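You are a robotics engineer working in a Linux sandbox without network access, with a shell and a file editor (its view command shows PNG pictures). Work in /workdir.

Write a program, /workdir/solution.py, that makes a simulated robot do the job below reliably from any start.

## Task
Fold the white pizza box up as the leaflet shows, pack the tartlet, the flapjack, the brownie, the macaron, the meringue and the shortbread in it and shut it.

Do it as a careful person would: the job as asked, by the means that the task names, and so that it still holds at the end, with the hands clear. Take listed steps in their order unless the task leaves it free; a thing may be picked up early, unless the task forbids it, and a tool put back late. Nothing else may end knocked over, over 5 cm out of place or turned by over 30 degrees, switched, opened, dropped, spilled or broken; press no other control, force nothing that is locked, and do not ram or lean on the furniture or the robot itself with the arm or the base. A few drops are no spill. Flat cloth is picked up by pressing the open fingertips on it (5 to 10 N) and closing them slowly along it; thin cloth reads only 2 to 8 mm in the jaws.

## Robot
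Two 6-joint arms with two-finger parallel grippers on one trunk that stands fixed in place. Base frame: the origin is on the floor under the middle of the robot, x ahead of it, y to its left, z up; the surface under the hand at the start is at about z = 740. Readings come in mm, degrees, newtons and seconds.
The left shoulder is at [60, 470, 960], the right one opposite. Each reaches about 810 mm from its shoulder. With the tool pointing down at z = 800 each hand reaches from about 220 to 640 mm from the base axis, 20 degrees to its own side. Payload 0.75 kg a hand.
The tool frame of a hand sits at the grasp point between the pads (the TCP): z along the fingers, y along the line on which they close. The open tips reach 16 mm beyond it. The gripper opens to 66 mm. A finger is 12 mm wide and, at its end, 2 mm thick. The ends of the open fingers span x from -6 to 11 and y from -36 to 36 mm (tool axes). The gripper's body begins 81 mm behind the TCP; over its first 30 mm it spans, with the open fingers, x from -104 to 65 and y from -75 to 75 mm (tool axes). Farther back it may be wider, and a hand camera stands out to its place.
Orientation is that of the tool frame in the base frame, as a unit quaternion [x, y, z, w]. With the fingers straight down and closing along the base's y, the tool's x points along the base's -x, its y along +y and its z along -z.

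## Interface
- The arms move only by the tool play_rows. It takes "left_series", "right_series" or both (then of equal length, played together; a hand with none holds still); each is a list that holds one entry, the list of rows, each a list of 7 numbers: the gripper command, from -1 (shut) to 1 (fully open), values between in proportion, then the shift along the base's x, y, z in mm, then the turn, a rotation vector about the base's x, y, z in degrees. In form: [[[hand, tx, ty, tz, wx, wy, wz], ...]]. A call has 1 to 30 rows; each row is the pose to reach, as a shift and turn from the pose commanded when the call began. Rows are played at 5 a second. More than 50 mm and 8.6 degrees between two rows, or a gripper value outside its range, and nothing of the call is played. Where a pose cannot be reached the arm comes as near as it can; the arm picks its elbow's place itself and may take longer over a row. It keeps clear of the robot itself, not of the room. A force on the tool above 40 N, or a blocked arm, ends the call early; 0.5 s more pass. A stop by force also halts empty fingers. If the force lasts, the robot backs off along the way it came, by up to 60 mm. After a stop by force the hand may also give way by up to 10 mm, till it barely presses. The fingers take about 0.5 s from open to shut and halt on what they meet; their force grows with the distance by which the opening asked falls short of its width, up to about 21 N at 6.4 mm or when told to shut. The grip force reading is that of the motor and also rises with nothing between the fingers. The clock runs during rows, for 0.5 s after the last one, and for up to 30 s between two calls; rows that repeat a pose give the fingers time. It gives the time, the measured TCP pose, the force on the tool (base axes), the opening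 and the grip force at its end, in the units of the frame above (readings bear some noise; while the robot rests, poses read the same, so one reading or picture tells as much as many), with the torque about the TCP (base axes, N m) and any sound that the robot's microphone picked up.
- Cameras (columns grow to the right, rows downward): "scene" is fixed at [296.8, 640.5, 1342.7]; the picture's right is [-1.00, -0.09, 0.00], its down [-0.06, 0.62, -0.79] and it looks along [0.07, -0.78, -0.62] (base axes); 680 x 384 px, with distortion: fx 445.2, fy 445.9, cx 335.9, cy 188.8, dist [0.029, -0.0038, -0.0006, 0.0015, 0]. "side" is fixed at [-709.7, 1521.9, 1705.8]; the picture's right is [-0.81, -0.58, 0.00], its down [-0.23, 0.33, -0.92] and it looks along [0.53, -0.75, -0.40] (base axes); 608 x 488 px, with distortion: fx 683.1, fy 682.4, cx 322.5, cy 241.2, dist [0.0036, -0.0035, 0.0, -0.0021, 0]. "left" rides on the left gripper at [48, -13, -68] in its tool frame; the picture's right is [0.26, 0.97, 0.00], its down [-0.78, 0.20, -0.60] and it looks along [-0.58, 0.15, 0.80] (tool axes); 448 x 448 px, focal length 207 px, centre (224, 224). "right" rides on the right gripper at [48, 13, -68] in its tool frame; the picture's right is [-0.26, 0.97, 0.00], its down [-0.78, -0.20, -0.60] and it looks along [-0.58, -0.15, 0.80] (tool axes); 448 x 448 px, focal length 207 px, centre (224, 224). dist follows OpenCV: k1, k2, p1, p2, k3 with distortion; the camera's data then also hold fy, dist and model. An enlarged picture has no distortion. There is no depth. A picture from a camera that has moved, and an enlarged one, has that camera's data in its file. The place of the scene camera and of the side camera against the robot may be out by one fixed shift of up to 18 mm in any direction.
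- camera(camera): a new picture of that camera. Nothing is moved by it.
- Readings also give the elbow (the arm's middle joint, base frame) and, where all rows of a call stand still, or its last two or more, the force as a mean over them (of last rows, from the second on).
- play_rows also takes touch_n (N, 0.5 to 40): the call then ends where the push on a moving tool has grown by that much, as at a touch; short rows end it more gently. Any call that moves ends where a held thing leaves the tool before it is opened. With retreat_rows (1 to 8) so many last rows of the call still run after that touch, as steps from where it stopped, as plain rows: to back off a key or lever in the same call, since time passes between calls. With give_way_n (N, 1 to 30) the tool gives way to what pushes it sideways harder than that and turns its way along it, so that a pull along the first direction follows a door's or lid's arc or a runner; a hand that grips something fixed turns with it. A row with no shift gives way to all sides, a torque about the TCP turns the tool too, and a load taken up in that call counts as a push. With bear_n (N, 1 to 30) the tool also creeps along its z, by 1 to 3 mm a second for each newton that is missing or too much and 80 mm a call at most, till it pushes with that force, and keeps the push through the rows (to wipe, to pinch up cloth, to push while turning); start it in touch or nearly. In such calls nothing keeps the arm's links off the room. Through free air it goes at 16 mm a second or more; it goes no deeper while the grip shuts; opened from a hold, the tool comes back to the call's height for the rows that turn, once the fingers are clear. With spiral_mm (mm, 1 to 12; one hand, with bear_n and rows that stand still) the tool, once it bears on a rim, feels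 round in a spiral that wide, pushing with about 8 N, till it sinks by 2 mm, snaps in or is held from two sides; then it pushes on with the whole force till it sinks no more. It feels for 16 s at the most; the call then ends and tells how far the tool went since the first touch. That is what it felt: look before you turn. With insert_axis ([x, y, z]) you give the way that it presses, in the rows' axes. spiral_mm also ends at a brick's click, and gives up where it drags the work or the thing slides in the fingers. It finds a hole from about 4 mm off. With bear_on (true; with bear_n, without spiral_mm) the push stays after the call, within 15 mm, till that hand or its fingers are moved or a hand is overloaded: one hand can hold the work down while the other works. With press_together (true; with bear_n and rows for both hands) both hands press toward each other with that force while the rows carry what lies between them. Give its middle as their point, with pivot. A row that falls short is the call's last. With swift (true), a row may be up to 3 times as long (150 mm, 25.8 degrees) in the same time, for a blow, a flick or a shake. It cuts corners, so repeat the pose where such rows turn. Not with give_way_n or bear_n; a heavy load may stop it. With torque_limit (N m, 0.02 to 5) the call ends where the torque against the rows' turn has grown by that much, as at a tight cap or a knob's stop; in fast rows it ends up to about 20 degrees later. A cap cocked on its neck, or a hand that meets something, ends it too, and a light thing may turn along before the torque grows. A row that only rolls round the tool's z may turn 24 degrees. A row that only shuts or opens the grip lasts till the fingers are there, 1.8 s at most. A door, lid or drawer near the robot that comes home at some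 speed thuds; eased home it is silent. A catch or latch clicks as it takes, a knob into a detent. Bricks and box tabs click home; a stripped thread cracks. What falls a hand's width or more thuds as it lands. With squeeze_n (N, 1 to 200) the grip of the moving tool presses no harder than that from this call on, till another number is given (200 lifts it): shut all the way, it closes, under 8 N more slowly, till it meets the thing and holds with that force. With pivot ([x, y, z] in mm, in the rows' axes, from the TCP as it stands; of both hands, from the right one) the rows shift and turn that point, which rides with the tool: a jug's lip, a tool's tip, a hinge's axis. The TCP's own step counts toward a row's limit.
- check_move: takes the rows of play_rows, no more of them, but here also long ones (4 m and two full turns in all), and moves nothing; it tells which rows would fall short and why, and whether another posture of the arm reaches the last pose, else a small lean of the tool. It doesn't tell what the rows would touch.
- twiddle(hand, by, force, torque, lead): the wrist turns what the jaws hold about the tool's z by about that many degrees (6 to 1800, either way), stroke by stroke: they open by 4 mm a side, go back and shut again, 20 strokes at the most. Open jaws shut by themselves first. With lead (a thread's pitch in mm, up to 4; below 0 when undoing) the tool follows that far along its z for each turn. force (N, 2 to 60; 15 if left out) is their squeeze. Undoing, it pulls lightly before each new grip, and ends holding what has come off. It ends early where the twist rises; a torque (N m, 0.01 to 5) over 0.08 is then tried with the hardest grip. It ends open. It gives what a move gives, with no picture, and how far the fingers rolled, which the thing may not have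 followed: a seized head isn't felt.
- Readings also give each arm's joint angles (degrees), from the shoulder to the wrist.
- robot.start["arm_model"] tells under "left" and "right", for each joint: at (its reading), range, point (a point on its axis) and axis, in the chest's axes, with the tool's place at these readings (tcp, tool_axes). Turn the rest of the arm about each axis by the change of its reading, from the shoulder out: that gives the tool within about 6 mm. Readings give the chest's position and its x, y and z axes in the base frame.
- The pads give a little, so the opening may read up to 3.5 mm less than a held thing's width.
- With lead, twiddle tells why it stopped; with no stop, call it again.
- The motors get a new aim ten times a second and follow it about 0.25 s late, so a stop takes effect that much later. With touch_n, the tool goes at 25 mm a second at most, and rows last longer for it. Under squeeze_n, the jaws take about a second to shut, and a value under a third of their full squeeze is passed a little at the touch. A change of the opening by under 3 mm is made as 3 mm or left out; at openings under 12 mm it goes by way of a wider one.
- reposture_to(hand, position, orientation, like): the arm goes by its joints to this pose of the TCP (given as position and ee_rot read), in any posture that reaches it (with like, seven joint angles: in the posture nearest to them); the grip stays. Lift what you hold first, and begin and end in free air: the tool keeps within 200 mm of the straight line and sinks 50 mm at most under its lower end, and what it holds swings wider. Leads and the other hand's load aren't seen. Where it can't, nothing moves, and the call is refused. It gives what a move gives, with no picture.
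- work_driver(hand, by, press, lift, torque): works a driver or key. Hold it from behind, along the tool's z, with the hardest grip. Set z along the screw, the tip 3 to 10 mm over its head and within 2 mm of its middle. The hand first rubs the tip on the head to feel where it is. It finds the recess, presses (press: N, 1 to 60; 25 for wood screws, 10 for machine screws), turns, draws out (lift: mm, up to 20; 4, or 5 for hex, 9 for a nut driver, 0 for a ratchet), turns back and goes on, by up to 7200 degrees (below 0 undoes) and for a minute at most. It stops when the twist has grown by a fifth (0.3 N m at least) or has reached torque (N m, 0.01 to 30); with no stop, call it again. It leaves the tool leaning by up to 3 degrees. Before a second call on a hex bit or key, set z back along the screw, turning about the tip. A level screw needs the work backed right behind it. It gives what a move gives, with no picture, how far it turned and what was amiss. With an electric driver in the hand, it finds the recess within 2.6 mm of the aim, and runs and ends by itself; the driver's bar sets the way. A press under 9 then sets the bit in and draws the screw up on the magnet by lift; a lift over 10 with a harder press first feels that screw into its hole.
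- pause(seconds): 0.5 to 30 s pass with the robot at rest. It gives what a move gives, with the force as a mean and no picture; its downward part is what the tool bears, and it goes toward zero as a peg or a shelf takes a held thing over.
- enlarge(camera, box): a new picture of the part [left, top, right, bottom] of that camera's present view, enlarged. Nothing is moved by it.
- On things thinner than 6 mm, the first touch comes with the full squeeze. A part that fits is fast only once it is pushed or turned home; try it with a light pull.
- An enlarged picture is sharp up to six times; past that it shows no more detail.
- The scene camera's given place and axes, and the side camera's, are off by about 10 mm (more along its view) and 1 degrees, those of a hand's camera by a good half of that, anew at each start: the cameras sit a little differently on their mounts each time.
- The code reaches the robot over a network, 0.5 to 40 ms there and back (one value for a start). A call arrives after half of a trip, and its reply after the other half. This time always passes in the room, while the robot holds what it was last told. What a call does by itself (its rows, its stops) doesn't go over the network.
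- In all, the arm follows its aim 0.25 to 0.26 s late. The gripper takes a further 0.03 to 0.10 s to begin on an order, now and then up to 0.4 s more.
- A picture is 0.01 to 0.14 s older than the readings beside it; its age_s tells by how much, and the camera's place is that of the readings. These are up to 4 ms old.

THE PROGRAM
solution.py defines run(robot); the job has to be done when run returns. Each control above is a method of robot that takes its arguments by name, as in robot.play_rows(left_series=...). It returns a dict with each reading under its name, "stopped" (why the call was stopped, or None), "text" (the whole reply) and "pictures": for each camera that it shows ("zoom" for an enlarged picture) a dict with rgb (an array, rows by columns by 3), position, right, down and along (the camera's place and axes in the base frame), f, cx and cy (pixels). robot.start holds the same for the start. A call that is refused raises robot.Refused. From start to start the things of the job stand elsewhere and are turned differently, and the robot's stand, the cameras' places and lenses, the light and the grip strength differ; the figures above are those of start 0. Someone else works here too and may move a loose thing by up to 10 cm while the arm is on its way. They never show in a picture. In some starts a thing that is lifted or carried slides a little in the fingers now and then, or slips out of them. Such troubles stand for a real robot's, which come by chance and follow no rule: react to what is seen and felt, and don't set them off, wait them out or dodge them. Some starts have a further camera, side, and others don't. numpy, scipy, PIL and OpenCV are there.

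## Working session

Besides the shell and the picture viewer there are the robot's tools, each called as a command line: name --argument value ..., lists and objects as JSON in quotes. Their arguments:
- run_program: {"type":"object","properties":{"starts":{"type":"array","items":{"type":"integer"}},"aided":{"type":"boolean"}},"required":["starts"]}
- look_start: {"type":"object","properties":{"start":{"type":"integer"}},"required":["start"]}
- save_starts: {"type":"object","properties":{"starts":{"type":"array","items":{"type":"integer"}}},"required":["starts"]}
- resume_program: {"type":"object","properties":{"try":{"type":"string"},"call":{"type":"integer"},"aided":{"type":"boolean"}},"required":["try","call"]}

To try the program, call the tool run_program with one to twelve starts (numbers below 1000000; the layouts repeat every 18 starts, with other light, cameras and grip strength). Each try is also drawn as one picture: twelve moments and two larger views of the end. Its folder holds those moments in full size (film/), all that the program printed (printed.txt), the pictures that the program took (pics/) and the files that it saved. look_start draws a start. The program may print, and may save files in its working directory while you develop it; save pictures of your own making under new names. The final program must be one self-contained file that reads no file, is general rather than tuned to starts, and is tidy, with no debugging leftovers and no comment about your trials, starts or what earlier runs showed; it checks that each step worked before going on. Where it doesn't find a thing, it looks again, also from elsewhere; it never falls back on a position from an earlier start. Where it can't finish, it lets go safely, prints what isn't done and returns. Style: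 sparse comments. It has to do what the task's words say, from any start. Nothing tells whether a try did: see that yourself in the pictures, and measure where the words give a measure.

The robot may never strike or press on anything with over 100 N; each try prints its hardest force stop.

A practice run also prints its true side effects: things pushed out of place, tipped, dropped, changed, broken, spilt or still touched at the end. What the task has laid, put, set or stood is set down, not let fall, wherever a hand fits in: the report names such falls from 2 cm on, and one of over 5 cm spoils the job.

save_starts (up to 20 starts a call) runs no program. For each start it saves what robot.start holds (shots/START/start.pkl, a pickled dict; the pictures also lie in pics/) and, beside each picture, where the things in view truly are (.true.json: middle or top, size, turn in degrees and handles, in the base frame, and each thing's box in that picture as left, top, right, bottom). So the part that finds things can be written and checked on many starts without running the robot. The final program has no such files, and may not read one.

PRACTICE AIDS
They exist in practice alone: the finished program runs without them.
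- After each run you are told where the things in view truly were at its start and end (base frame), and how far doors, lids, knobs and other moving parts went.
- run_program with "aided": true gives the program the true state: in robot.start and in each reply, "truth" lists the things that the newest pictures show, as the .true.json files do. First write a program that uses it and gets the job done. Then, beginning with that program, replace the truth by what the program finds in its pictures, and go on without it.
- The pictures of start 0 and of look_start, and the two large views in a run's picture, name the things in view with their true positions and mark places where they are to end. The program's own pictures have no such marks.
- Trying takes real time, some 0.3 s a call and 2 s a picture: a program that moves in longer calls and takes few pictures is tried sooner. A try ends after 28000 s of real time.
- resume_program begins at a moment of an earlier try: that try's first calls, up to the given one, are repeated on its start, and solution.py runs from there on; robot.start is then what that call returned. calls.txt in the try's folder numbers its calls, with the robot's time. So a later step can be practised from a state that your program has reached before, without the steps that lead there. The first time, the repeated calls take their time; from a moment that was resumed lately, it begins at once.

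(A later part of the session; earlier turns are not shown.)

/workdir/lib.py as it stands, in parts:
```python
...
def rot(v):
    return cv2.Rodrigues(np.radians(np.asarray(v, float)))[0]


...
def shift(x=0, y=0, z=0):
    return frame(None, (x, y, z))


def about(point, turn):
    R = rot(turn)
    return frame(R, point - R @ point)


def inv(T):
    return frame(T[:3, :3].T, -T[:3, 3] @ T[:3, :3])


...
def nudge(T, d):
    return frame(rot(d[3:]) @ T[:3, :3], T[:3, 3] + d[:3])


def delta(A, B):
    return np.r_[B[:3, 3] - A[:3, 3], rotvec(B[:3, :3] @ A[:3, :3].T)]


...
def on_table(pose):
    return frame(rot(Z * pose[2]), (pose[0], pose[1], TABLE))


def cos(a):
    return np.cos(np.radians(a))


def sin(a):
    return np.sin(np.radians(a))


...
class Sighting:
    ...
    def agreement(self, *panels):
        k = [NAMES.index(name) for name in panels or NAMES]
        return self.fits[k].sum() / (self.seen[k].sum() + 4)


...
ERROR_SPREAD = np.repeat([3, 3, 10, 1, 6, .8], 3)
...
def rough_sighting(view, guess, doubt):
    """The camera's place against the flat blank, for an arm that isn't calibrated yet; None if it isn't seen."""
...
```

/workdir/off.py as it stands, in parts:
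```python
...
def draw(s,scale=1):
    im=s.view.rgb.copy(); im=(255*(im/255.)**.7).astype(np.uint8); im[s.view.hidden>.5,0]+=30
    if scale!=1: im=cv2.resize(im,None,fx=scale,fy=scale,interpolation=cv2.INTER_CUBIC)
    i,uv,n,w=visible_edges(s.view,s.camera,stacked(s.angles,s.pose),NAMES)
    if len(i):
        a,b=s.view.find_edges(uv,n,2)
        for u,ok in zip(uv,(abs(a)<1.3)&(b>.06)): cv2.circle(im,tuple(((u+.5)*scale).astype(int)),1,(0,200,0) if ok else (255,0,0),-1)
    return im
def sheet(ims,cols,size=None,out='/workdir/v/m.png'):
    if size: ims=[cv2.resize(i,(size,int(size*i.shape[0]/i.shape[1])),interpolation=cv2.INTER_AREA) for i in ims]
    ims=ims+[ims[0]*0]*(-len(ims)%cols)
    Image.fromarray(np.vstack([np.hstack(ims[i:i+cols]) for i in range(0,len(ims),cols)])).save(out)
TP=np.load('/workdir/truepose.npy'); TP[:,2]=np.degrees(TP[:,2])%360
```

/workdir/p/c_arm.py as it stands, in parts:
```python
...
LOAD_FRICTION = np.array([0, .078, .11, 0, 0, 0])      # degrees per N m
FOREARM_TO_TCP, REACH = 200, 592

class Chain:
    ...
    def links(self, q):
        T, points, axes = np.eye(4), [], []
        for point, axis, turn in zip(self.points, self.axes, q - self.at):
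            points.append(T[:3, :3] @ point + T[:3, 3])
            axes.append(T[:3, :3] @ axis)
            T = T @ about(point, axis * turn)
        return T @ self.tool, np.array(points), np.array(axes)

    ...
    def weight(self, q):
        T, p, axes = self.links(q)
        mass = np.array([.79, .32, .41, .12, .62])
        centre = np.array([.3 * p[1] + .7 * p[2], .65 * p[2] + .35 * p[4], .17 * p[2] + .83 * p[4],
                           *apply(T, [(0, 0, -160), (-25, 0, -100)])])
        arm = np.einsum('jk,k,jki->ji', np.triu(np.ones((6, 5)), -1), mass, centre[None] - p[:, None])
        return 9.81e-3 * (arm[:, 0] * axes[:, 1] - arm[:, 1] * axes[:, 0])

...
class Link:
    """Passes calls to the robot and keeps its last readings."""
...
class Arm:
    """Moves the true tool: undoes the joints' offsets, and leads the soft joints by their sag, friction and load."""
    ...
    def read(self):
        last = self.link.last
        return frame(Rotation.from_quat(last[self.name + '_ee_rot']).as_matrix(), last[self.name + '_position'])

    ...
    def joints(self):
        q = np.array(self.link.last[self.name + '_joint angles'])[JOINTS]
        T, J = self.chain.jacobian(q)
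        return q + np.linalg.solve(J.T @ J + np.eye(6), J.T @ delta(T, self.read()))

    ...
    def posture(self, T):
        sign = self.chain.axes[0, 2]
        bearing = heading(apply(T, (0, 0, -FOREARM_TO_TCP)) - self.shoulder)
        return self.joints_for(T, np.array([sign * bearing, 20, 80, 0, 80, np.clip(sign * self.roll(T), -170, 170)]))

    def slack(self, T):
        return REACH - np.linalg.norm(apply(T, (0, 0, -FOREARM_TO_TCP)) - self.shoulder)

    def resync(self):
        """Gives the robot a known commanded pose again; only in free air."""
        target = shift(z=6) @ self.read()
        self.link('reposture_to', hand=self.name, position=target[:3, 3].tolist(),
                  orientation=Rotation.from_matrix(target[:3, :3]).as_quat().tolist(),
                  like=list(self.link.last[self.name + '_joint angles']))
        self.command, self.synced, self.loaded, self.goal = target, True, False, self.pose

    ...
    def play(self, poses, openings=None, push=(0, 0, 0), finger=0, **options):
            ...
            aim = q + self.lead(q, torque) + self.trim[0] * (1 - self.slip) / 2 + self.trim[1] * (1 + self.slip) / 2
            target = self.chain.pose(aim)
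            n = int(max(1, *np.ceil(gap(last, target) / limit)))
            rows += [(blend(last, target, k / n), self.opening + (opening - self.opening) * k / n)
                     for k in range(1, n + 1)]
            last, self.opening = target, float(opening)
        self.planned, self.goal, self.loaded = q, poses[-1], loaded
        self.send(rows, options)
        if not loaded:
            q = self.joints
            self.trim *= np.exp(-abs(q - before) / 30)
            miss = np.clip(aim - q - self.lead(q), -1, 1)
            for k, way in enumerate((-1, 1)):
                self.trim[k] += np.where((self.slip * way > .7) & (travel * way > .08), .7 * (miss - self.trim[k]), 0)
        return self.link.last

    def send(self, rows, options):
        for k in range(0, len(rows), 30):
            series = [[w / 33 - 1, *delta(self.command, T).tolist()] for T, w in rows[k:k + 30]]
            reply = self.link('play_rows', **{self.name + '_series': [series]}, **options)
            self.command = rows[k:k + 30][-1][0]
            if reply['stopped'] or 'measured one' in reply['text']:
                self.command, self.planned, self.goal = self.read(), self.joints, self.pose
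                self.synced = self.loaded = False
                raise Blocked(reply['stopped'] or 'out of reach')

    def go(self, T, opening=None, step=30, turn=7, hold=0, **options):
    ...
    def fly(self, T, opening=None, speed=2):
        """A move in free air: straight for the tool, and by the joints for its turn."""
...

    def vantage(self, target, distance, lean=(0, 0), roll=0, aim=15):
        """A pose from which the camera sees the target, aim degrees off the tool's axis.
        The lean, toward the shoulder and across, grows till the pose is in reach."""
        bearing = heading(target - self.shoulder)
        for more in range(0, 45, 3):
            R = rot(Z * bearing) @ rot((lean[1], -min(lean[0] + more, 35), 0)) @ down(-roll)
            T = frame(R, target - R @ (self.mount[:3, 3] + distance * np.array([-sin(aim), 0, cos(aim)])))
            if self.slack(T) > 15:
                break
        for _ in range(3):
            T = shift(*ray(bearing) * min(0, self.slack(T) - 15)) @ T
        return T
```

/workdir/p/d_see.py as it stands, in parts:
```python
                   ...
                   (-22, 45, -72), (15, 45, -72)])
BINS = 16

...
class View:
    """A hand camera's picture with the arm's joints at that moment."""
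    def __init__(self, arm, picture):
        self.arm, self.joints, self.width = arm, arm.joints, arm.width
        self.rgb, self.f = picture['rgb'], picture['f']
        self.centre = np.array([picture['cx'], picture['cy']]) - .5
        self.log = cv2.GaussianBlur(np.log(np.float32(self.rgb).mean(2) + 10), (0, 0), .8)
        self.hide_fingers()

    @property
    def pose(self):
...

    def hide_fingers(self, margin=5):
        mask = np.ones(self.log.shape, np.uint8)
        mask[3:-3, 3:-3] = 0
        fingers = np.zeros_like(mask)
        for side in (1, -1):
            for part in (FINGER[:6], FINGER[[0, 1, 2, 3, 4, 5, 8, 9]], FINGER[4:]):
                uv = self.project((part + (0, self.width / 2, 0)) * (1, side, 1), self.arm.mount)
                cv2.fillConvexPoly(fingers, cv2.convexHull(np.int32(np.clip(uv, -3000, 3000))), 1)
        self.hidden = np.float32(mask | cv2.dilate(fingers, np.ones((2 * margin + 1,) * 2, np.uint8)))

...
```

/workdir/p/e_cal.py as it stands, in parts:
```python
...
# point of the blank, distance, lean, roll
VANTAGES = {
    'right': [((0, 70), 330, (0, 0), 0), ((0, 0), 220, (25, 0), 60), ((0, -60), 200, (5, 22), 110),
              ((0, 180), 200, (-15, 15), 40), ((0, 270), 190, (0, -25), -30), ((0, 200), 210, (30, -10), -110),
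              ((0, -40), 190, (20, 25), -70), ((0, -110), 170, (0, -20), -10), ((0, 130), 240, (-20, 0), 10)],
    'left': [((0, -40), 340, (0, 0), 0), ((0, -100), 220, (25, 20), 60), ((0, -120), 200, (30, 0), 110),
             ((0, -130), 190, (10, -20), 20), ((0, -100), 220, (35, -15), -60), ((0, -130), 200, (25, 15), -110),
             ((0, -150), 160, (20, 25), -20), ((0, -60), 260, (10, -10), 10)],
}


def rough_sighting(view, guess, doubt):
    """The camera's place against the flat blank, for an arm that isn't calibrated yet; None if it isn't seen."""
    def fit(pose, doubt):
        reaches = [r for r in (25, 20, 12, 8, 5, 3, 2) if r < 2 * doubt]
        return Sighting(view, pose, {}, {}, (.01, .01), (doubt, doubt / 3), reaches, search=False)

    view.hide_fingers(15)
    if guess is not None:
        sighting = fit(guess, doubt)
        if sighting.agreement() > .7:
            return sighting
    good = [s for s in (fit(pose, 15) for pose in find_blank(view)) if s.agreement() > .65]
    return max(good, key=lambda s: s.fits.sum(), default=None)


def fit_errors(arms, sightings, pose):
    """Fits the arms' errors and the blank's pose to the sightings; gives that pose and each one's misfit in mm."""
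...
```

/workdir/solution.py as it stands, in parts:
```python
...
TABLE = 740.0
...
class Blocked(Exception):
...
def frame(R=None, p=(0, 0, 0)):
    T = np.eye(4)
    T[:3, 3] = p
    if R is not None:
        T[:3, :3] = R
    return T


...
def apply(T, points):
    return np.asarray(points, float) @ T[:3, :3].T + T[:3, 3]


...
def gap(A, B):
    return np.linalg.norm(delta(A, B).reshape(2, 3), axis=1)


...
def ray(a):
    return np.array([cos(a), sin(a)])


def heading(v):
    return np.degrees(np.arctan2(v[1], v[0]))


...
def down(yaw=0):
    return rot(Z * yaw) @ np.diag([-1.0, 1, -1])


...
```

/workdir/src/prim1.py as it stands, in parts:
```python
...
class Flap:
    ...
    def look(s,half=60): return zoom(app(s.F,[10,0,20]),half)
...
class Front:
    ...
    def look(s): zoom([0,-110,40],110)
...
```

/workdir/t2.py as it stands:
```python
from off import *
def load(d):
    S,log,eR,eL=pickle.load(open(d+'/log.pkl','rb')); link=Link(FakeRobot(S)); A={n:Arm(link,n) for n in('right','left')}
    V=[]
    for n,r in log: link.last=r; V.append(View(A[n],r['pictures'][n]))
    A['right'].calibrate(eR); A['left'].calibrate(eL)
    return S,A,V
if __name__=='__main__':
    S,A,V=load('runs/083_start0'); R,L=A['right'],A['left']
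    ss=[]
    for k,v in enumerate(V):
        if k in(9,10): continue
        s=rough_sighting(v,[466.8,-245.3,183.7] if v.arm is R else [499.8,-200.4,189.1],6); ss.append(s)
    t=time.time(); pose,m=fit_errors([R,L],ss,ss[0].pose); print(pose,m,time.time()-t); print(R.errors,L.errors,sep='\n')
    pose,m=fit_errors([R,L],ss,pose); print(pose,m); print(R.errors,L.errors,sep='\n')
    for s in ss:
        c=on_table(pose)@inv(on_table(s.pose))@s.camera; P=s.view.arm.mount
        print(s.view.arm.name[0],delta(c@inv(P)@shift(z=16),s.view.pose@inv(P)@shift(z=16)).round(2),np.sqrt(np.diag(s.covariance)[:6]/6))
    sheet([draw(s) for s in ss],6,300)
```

```bash
cd /workdir; cat > t3.py <<'E'
from t2 import *
import pickle
out={}
for n in (0,2,4,5,7,10,14,16):
    S,A,V=load(f'runs/084_start{n}'); ss=[]
    for k,v in enumerate(V):
        if k in(9,10): continue
        s=rough_sighting(v,TP[n],10)
        if s is None: print(n,k,'none'); continue
        ss.append(dict(arm=v.arm.name,q=v.joints,cam=inv(on_table(s.pose))@s.camera,cov=s.covariance[:6,:6],ag=s.agreement(),k=k,w=v.width))
    out[n]=(S['arm_model'],{a:(A[a].chain,A[a].nominal_mount,A[a].errors) for a in A},ss)
    if n==4: sheet([draw(rough_sighting(v,TP[n],10)) for k,v in enumerate(V) if k not in(9,10)],6,300)
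pickle.dump(out,open('cal84.pkl','wb'))
E
python3 t3.py
cat > t4.py <<'E'
from off import *
np.set_printoptions(precision=2)
D=pickle.load(open('cal84.pkl','rb')); e=1e-4
models={'base':{}, 'comp':dict(comp=[e,.5,.5,2,2,2]), 'play':dict(play=[e,1,1,1,1,1]),'gain':dict(gain=[3]*6),'sin':dict(gain=[3]*6,cosg=[3]*6),'comp+play':dict(comp=[e,.5,.5,2,2,2],play=[e,1,1,1,1,1]),'axes':dict(tilt=[1]*12)}
for n in (0,2,4,5,7,14,16):
  for a in ('right','left'):
    ch,M,er=D[n][1][a]; d=[x for x in D[n][2] if x['arm']==a]
    for x in d: x['g']=ch.weight(x['q']); x['L']=np.linalg.cholesky(np.linalg.inv(x['cov']/6+np.diag(np.repeat([.3,.08],3)**2))).T
    line=[]
    for name,m in models.items():
        pr=np.r_[ERROR_SPREAD,m.get('comp',[e]*6),m.get('play',[e]*6),m.get('gain',[e]*6),m.get('cosg',[e]*6),m.get('tilt',[e]*12)]; free=pr>.01
        def errs(u):
            p=np.zeros(len(pr)); p[free]=u; c=types.SimpleNamespace(**ch.__dict__)
            if 'tilt' in m:
                c.axes=np.array([rot(np.cross(ax,X if abs(ax[0])<.5 else Z)*t[0]+np.cross(ax,np.cross(ax,X if abs(ax[0])<.5 else Z))*t[1])@ax for ax,t in zip(ch.axes,p[42:].reshape(6,2))])
            B=shift(*p[6:9])@about(ch.shoulder,p[9:12]); Mo=nudge(M,p[12:18])
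            return np.array([delta(on_table(TP[n])@x['cam'],B@Chain.links(c,x['q']+p[:6]+p[18:24]*x['g']+p[24:30]*np.tanh(x['g']/.03)+p[30:36]*sin(x['q'])+p[36:42]*cos(x['q']))[0]@Mo) for x in d]),p
        f=lambda u:np.r_[np.concatenate([x['L']@r for x,r in zip(d,errs(u)[0])]),u/pr[free]]
        o=least_squares(f,np.zeros(free.sum()),method='lm'); line.append('%s %d'%(name,2*o.cost))
        if name in sys.argv[1:]: print('    ',errs(o.x)[1][:30])
    print(n,a,len(d)*6,*line,sep=' | ')
E
python3 t4.py
```

```text
10 2 none
10 3 none
10 8 none
10 12 none
10 13 none
10 16 none
10 18 none
0 | right | 54 | base 96 | comp 76 | play 84 | gain 83 | sin 70 | comp+play 71 | axes 52
0 | left | 48 | base 60 | comp 58 | play 60 | gain 53 | sin 48 | comp+play 58 | axes 49
2 | right | 54 | base 186 | comp 120 | play 158 | gain 123 | sin 86 | comp+play 120 | axes 160
2 | left | 48 | base 67 | comp 56 | play 56 | gain 55 | sin 52 | comp+play 51 | axes 52
4 | right | 54 | base 1367 | comp 865 | play 990 | gain 604 | sin 497 | comp+play 842 | axes 959
4 | left | 48 | base 647 | comp 414 | play 454 | gain 496 | sin 345 | comp+play 363 | axes 436
5 | right | 54 | base 176 | comp 147 | play 161 | gain 134 | sin 73 | comp+play 144 | axes 116
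5 | left | 48 | base 76 | comp 72 | play 70 | gain 72 | sin 60 | comp+play 66 | axes 47
7 | right | 54 | base 362 | comp 246 | play 289 | gain 200 | sin 126 | comp+play 225 | axes 297
7 | left | 48 | base 278 | comp 201 | play 195 | gain 230 | sin 170 | comp+play 171 | axes 200
14 | right | 54 | base 1406 | comp 1057 | play 1151 | gain 808 | sin 654 | comp+play 1038 | axes 769
14 | left | 48 | base 725 | comp 592 | play 561 | gain 567 | sin 485 | comp+play 467 | axes 531
16 | right | 54 | base 547 | comp 366 | play 377 | gain 208 | sin 158 | comp+play 343 | axes 350
16 | left | 48 | base 287 | comp 225 | play 216 | gain 225 | sin 169 | comp+play 202 | axes 246
```

```bash
cd /workdir; python3 - <<'E'
from off import *
for n in (0,4,14,16):
    S,log,_,_=pickle.load(open(f'runs/084_start{n}/log.pkl','rb'))
    p=log[1][1]['pictures']['right']; print(n,{k:v for k,v in p.items() if k not in('rgb','right','down','along')},p['rgb'].shape, [l[1]['pictures'][l[0]]['age_s'] for l in log][:8])
    print(S['chest position'],S['chest axes'],log[3][1]['chest position'],log[3][1]['chest axes'])
E
```

```text
0 {'position': array([ 331.7, -256.5,  921.2]), 'f': 207.3, 'cx': 224.0, 'cy': 224.0, 'age_s': 0.017} (448, 448, 3) [0.035, 0.017, 0.015, 0.018, 0.033, 0.015, 0.024, 0.044]
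[-0.0, 0.1, 960.0] [[1.0, -0.0002, 0.0], [0.0002, 1.0, 0.0], [0.0, 0.0, 1.0]] [-0.0, 0.1, 960.0] [[1.0, 0.0, 0.0], [0.0, 1.0, 0.0], [0.0, 0.0, 1.0]]
4 {'position': array([ 302.8, -229.9,  921.2]), 'f': 207.3, 'cx': 224.0, 'cy': 224.0, 'age_s': 0.126} (448, 448, 3) [0.13, 0.126, 0.113, 0.13, 0.111, 0.112, 0.111, 0.13]
[0.0, 0.0, 960.0] [[1.0, -0.0002, 0.0], [0.0002, 1.0, 0.0], [0.0, 0.0, 1.0]] [0.0, 0.0, 960.0] [[1.0, 0.0, 0.0], [0.0, 1.0, 0.0], [0.0, 0.0, 1.0]]
14 {'position': array([ 269.4, -212. ,  921.1]), 'f': 207.3, 'cx': 224.0, 'cy': 224.0, 'age_s': 0.133} (448, 448, 3) [0.106, 0.133, 0.111, 0.128, 0.109, 0.113, 0.133, 0.129]
[-0.1, 0.1, 960.0] [[1.0, -0.0002, 0.0], [0.0002, 1.0, 0.0], [0.0, 0.0, 1.0]] [-0.1, 0.1, 960.0] [[1.0, 0.0, 0.0], [0.0, 1.0, 0.0], [0.0, 0.0, 1.0]]
16 {'position': array([ 249.4, -259.2,  921. ]), 'f': 207.3, 'cx': 224.0, 'cy': 224.0, 'age_s': 0.078} (448, 448, 3) [0.096, 0.078, 0.075, 0.07, 0.08, 0.081, 0.091, 0.083]
[-0.1, -0.2, 959.9] [[1.0, -0.0002, 0.0], [0.0002, 1.0, 0.0], [0.0, 0.0, 1.0]] [-0.1, -0.2, 959.9] [[1.0, 0.0, 0.0], [0.0, 1.0, 0.0], [0.0, 0.0, 1.0]]
```

View /workdir/v/m.png

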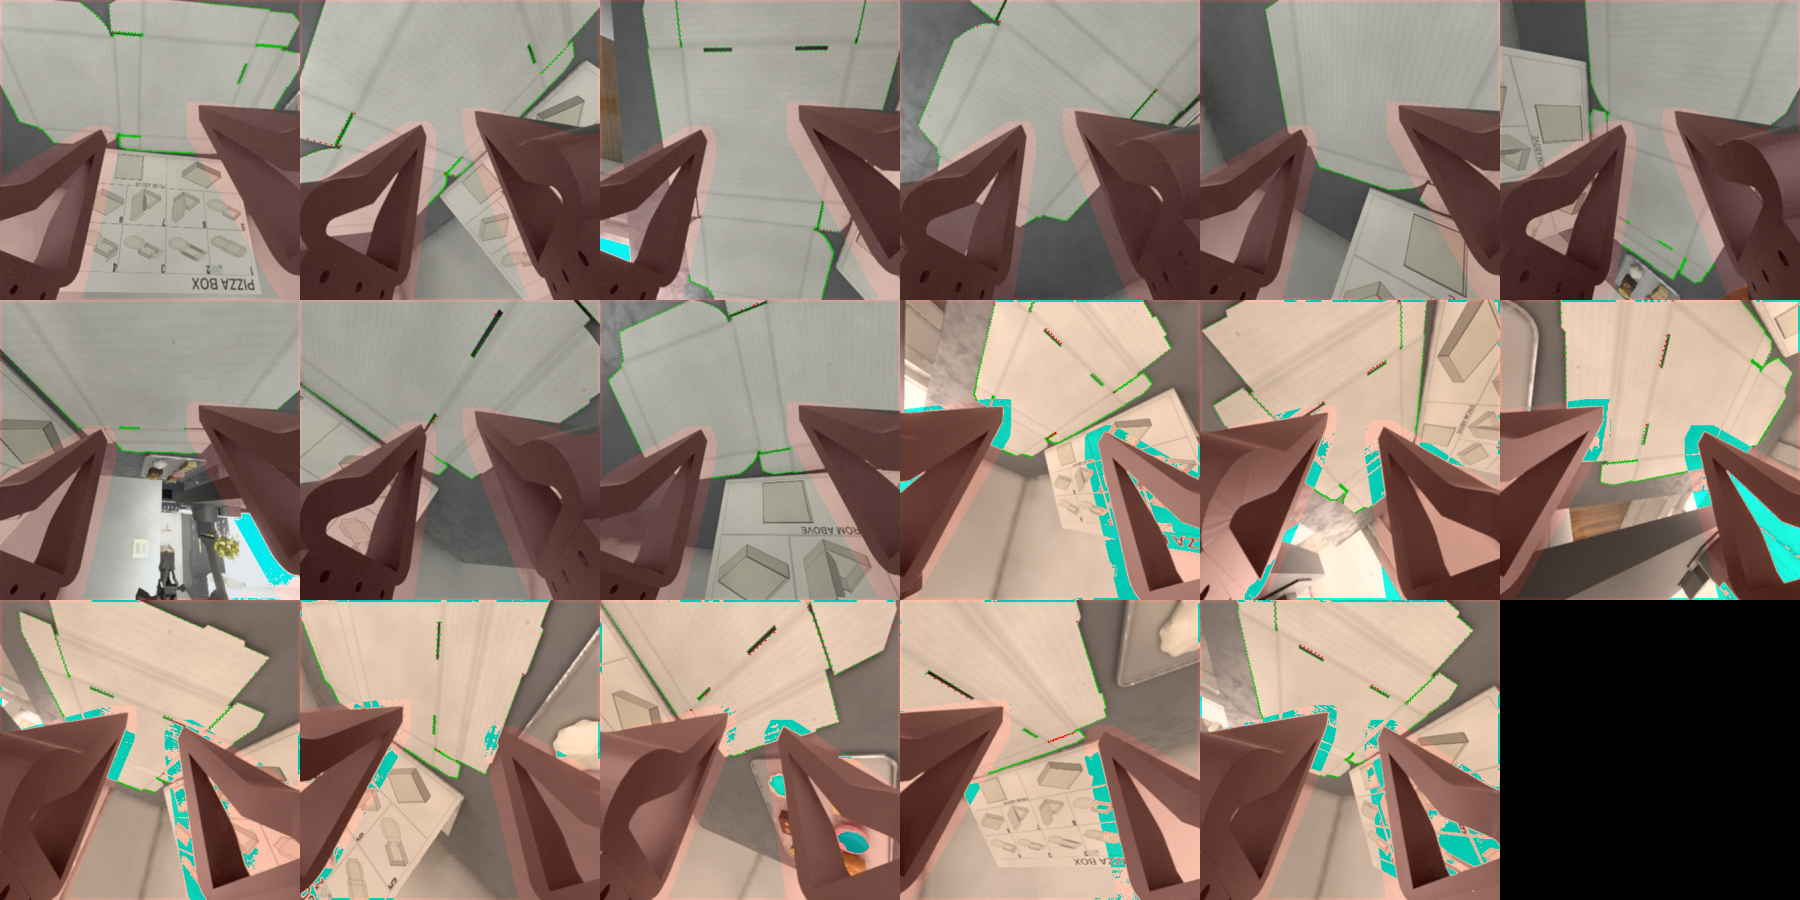

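```bash
cd /workdir; python3 - <<'E'
s=open('p/c_arm.py').read()
s=s[:s.index('    def vantage(')]+'''    def look(self):
        self.link('pause', seconds=.7)
        return View(self, self.link('camera', camera=self.name)['pictures'][self.name])
'''
s=s.replace('''    def slack(self, T):
        return REACH - np.linalg.norm(apply(T, (0, 0, -FOREARM_TO_TCP)) - self.shoulder)
''','''    def slack(self, T):
        """How far the wrist is from the limits of its reach, for one pose or many."""
        wrist = T[..., :3, 3] - FOREARM_TO_TCP * T[..., :3, 2] - self.shoulder
        return np.minimum(REACH - np.linalg.norm(wrist, axis=-1), np.linalg.norm(wrist[..., :2], axis=-1) - NEAREST)
''').replace("FOREARM_TO_TCP, REACH = 200, 592","FOREARM_TO_TCP, NEAREST, REACH = 200, 150, 592").replace('FOREARM_TO_TCP','WRIST')
s=s.replace('''        target = shift(z=6) @ self.read()
''','''        target = shift(z=6) @ self.read()
        like = np.insert(self.posture(self.pose), 2, 0)
        like[6] += 360 * np.round((self.joints[5] - like[6]) / 360)
''').replace("like=list(self.link.last[self.name + '_joint angles']))","like=like.tolist())")
s=s.replace('''        if not loaded:
            q = self.joints
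''','''        if not loaded:
            q = self.joints
            if abs(q - self.planned).max() > 15:
                self.lose('astray')
''')
s=s.replace('''                self.command, self.planned, self.goal = self.read(), self.joints, self.pose
                self.synced = self.loaded = False
                raise Blocked(reply['stopped'] or 'out of reach')
''','''                self.lose(reply['stopped'] or 'out of reach')

    def lose(self, why):
        self.command, self.planned, self.goal = self.read(), self.joints, self.pose
        self.synced = self.loaded = False
        raise Blocked(f'{self.name} arm: {why}')
''')
open('p/c_arm.py','w').write(s)
s=open('p/d_see.py').read()
s=s.replace('''        self.hide_fingers()

''','''        self.hide_robot()

''').replace('''    def hide_fingers(self, margin=5):
        mask = np.ones(self.log.shape, np.uint8)
        mask[3:-3, 3:-3] = 0
        fingers = np.zeros_like(mask)
''','''    def hide_robot(self, margin=5):
        camera, (rows, columns) = self.pose, self.log.shape
        rays = self.rays(np.indices((columns, rows)).T.reshape(-1, 2), camera)
        slope = (rays[:, 0] / np.maximum(-rays[:, 2], 1e-3)).reshape(rows, columns)
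        beam = camera[0, 3] + np.minimum(*(slope * max(camera[2, 3] - z, 0) for z in BEAM_HEIGHTS)) < BEAM + margin
        mask = np.ones((rows, columns), np.uint8)
        mask[3:-3, 3:-3] = beam[3:-3, 3:-3]
        fingers = np.zeros_like(mask)
''').replace("BINS = 16","BEAM, BEAM_HEIGHTS = 172, (800, 835)    # the front of the beam that carries the arms\nBINS = 16")
open('p/d_see.py','w').write(s)
s=open('p/e_cal.py').read()
s=s.replace('hide_fingers','hide_robot')
i=s.index("VANTAGES = {"); j=s.index("def rough_sighting")
s=s[:i]+'''VANTAGES = {
    'right': [((0, 70), 340, (0, 0), 0), ((0, 0), 270, (25, 0), 60), ((0, -60), 240, (5, 22), 110),
              ((0, 230), 250, (-15, 15), 40), ((0, 290), 230, (0, -25), -30), ((0, 220), 260, (30, -10), -110),
              ((0, -60), 250, (20, 25), -70), ((0, -120), 220, (0, -20), -10), ((0, 130), 290, (-20, 0), 10)],
    'left': [((0, -40), 340, (0, 0), 0), ((0, -100), 250, (25, 20), 60), ((0, -120), 230, (30, 0), 110),
             ((0, -130), 220, (10, -20), 20), ((0, -100), 250, (35, -15), -60), ((0, -130), 230, (25, 15), -110),
             ((0, -140), 190, (20, 25), -20), ((0, -60), 290, (10, -10), 10)],
}


'''+s[j:]
open('p/e_cal.py','w').write(s)
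E
cat > p/f_room.py <<'E'


# ---------------------------------------------------------------- the room on the table

HAND = np.array([(0, 0, -200), (0, 38, 16), (0, -38, 16), (0, 78, -78), (0, -78, -78), (0, 78, -115), (0, -78, -115),
                 (80, 30, -68), (80, -30, -68), (80, 0, -115), (-104, 35, -90), (-104, -35, -90), (-104, 0, -140),
                 (-70, 70, -95), (-70, -70, -95), (-50, 0, -215), (50, 0, -215), (0, 50, -215), (0, -50, -215)])
TRAY = np.array([87.5, 135])


def carried(T, points):
    """The points in each of many frames."""
    return np.einsum('...ij,nj->...ni', T[..., :3, :3], points) + T[..., None, :3, 3]


class Room:
    """What limits the hands and the box. Clearances are in mm, for arrays of points or poses."""

    def __init__(self):
        self.beam, self.edge = BEAM, BEAM
        self.foot, self.slant, self.span = 480, 0, 150    # the leaflet: x at y = 0, dx / dy, and its left end
        self.tray = None

    def from_leaflet(self, points):
        x, y, z = np.moveaxis(points, -1, 0)
        return np.maximum(self.foot + self.slant * y + .33 * (z - TABLE) - x, y - self.span)

    def from_beam(self, points):
        return np.maximum(points[..., 0] - self.beam, points[..., 2] - BEAM_HEIGHTS[1] - 10)

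    def from_tray(self, points):
        beside = (abs(apply(inv(self.tray), points)[..., :2]) - TRAY).max(-1)
        return np.maximum(beside, 3 * (points[..., 2] - TABLE - 26))

    def margin(self, arm, T):
        hand = carried(T, HAND)
        return np.minimum(arm.slack(T), np.minimum(self.from_leaflet(hand), self.from_beam(hand)).min(-1))

    def vantage(self, arm, target, distance, lean=(0, 0), roll=0, aim=18, floor=TABLE + 70):
        """The free pose nearest to the wish from which the camera sees the target, aim degrees off the tool's axis.
        The lean is toward the shoulder and across."""
        bearing, best = heading(target - arm.shoulder), np.inf
        for more, across, farther in np.ndindex(9, 5, 4):
            more, across = 8 * (more - 4), 12 * (across - 2)
            R = rot(Z * bearing) @ rot((lean[1] + across, -lean[0] - more, 0)) @ down(-roll)
            sight = (distance + 50 * farther) * np.array([-sin(aim), 0, cos(aim)])
            T = frame(R, target - R @ (arm.mount[:3, 3] + sight))
            short = max(0, 25 - self.margin(arm, T)) + max(0, floor - carried(T, HAND)[:, 2].min())
            cost = 3 * short + np.hypot(more, across) + 9 * farther + 4 * max(0, lean[0] + more - 36)
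            if cost < best:
                best, pose = cost, T
        return shift(*ray(bearing) * min(0, arm.slack(pose) - 15)) @ pose
E
cat > dbg_cal.py <<'E'


import pickle,time
np.set_printoptions(suppress=True,linewidth=200,precision=1)
def run(robot):
    link=Link(robot); R=Arm(link,'right'); L=Arm(link,'left'); log=[]; room=Room()
    def snap(A):
        v=A.look(); log.append((A.name,{**link.last,'pictures':{A.name:dict(rgb=v.rgb,f=v.f,cx=224,cy=224)}})); return v
    def park(A): A.fly(frame(down(0),(300,330,1040) if A is L else (300,-480,1060)),66)
    try:
        s=rough_sighting(View(R,robot.start['pictures']['right']),None,15); pose,w=fit_errors([R],[s],s.pose)
        room.foot=pose[0]+150
        park(L); ss=[]
        for A in (R,L):
            if A is L:
                park(R)
                for tgt,ro in (((460,220,TABLE),0),((460,150,TABLE),-60)):
                    L.fly(room.vantage(L,np.array(tgt),380,(0,0),ro,aim=12)); snap(L)
            for k,(pt,d,lean,roll) in enumerate(VANTAGES[A.name]):
                T=room.vantage(A,apply(on_table(pose),(*pt,0)),d,lean,roll); A.fly(T,66 if k%2==0 else 36)
                v=snap(A); g=gap(A.pose,T); s=rough_sighting(v,pose,15 if k<3 else 6)
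                if s is None: print(A.name,k,'unseen'); continue
                d=delta(v.pose,s.camera); ss.append(s); pose,w=fit_errors([R,L] if A is L else [R],ss,pose)
                if s.agreement()<.8 or g[0]>6: print(A.name[0],k,'miss',g,'ag %.2f'%s.agreement(),s.seen.sum(),d)
        print(pose,w); print(R.errors); print(L.errors)
        park(L)
    finally:
        pickle.dump((robot.start,log,R.errors,L.errors),open('log.pkl','wb'))
E
cat p/[a-y]_*.py dbg_cal.py > solution.py; python3 t2.py 2>&1 | tail -1; python3 -c "
from t2 import *
S,A,V=load('runs/084_start10'); r=Room(); r.foot=420
t=time.time()
for a in A:
  for pt,d,lean,roll in VANTAGES[a]:
    T=r.vantage(A[a],apply(on_table(TP[10]),(*pt,0)),d,lean,roll); print(T[:3,3],r.margin(A[a],T).round(),A[a].posture(T))
print(time.time()-t)"
```

```text
KeyError: 'right_joint angles'
[ 231.4 -343.6  995.3] 63.0 [ 36.1 -26.8 128.4   2.4  74.7  -7. ]
[ 203.6 -282.7  913.1] 28.0 [ 53.3 -26.9 147.1   1.1  39.   62.3]
[ 294.9 -215.1  894.8] 78.0 [ 34.5   7.9 116.8  28.4  57.1  73.4]
[ 260.5 -502.7  904.7] 61.0 [-17.6  -6.9 132.3  10.5  70.2  13. ]
[ 239.7 -474.7  884.6] 56.0 [ 20.3 -12.1 144.3 -19.9  61.4  16.6]
[ 185.  -369.7  892.5] 30.0 [ 77.7 -10.7 148.4 -29.2  69.  -23.2]
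[ 320.5 -265.8  876.6] 75.0 [  19.4    5.8  127.9   44.3   48.6 -136. ]
[ 249.7 -102.3  878.1] 49.0 [ 71.9  21.2  99.  -18.4  62.1  10.7]
[ 289.1 -349.7  946.7] 85.0 [ 28.   -0.9 116.    1.7  81.2   5.7]
[251.1 -65.1 973.1] 40.0 [69.3 33.5 59.  -0.3 72.8 -3.1]
[232.4 -72.2 900. ] 43.0 [ 79.7  33.3  78.1 -32.   51.9 -34.6]
[278.4 -56.9 887.4] 80.0 [  66.2   29.6   86.2    0.8   35.3 -114. ]
[337.5 -42.1 863.3] 23.0 [ 53.2  50.   51.7  22.   75.9 -40.5]
[257.8  -7.  862.8] 47.0 [ 58.9  23.8 105.3  47.6  27.3   9.9]
[164.8 -57.7 903.8] 27.0 [ 85.9  28.   85.4 -29.5  51.3 142. ]
[235.6 -67.9 845.4] 24.0 [ 80.3  45.7  65.  -30.8  67.   43.2]
[300.2 -57.1 921.7] 48.0 [ 60.1  37.3  63.2  13.6  65.3 -25.7]
0.2056884765625
```

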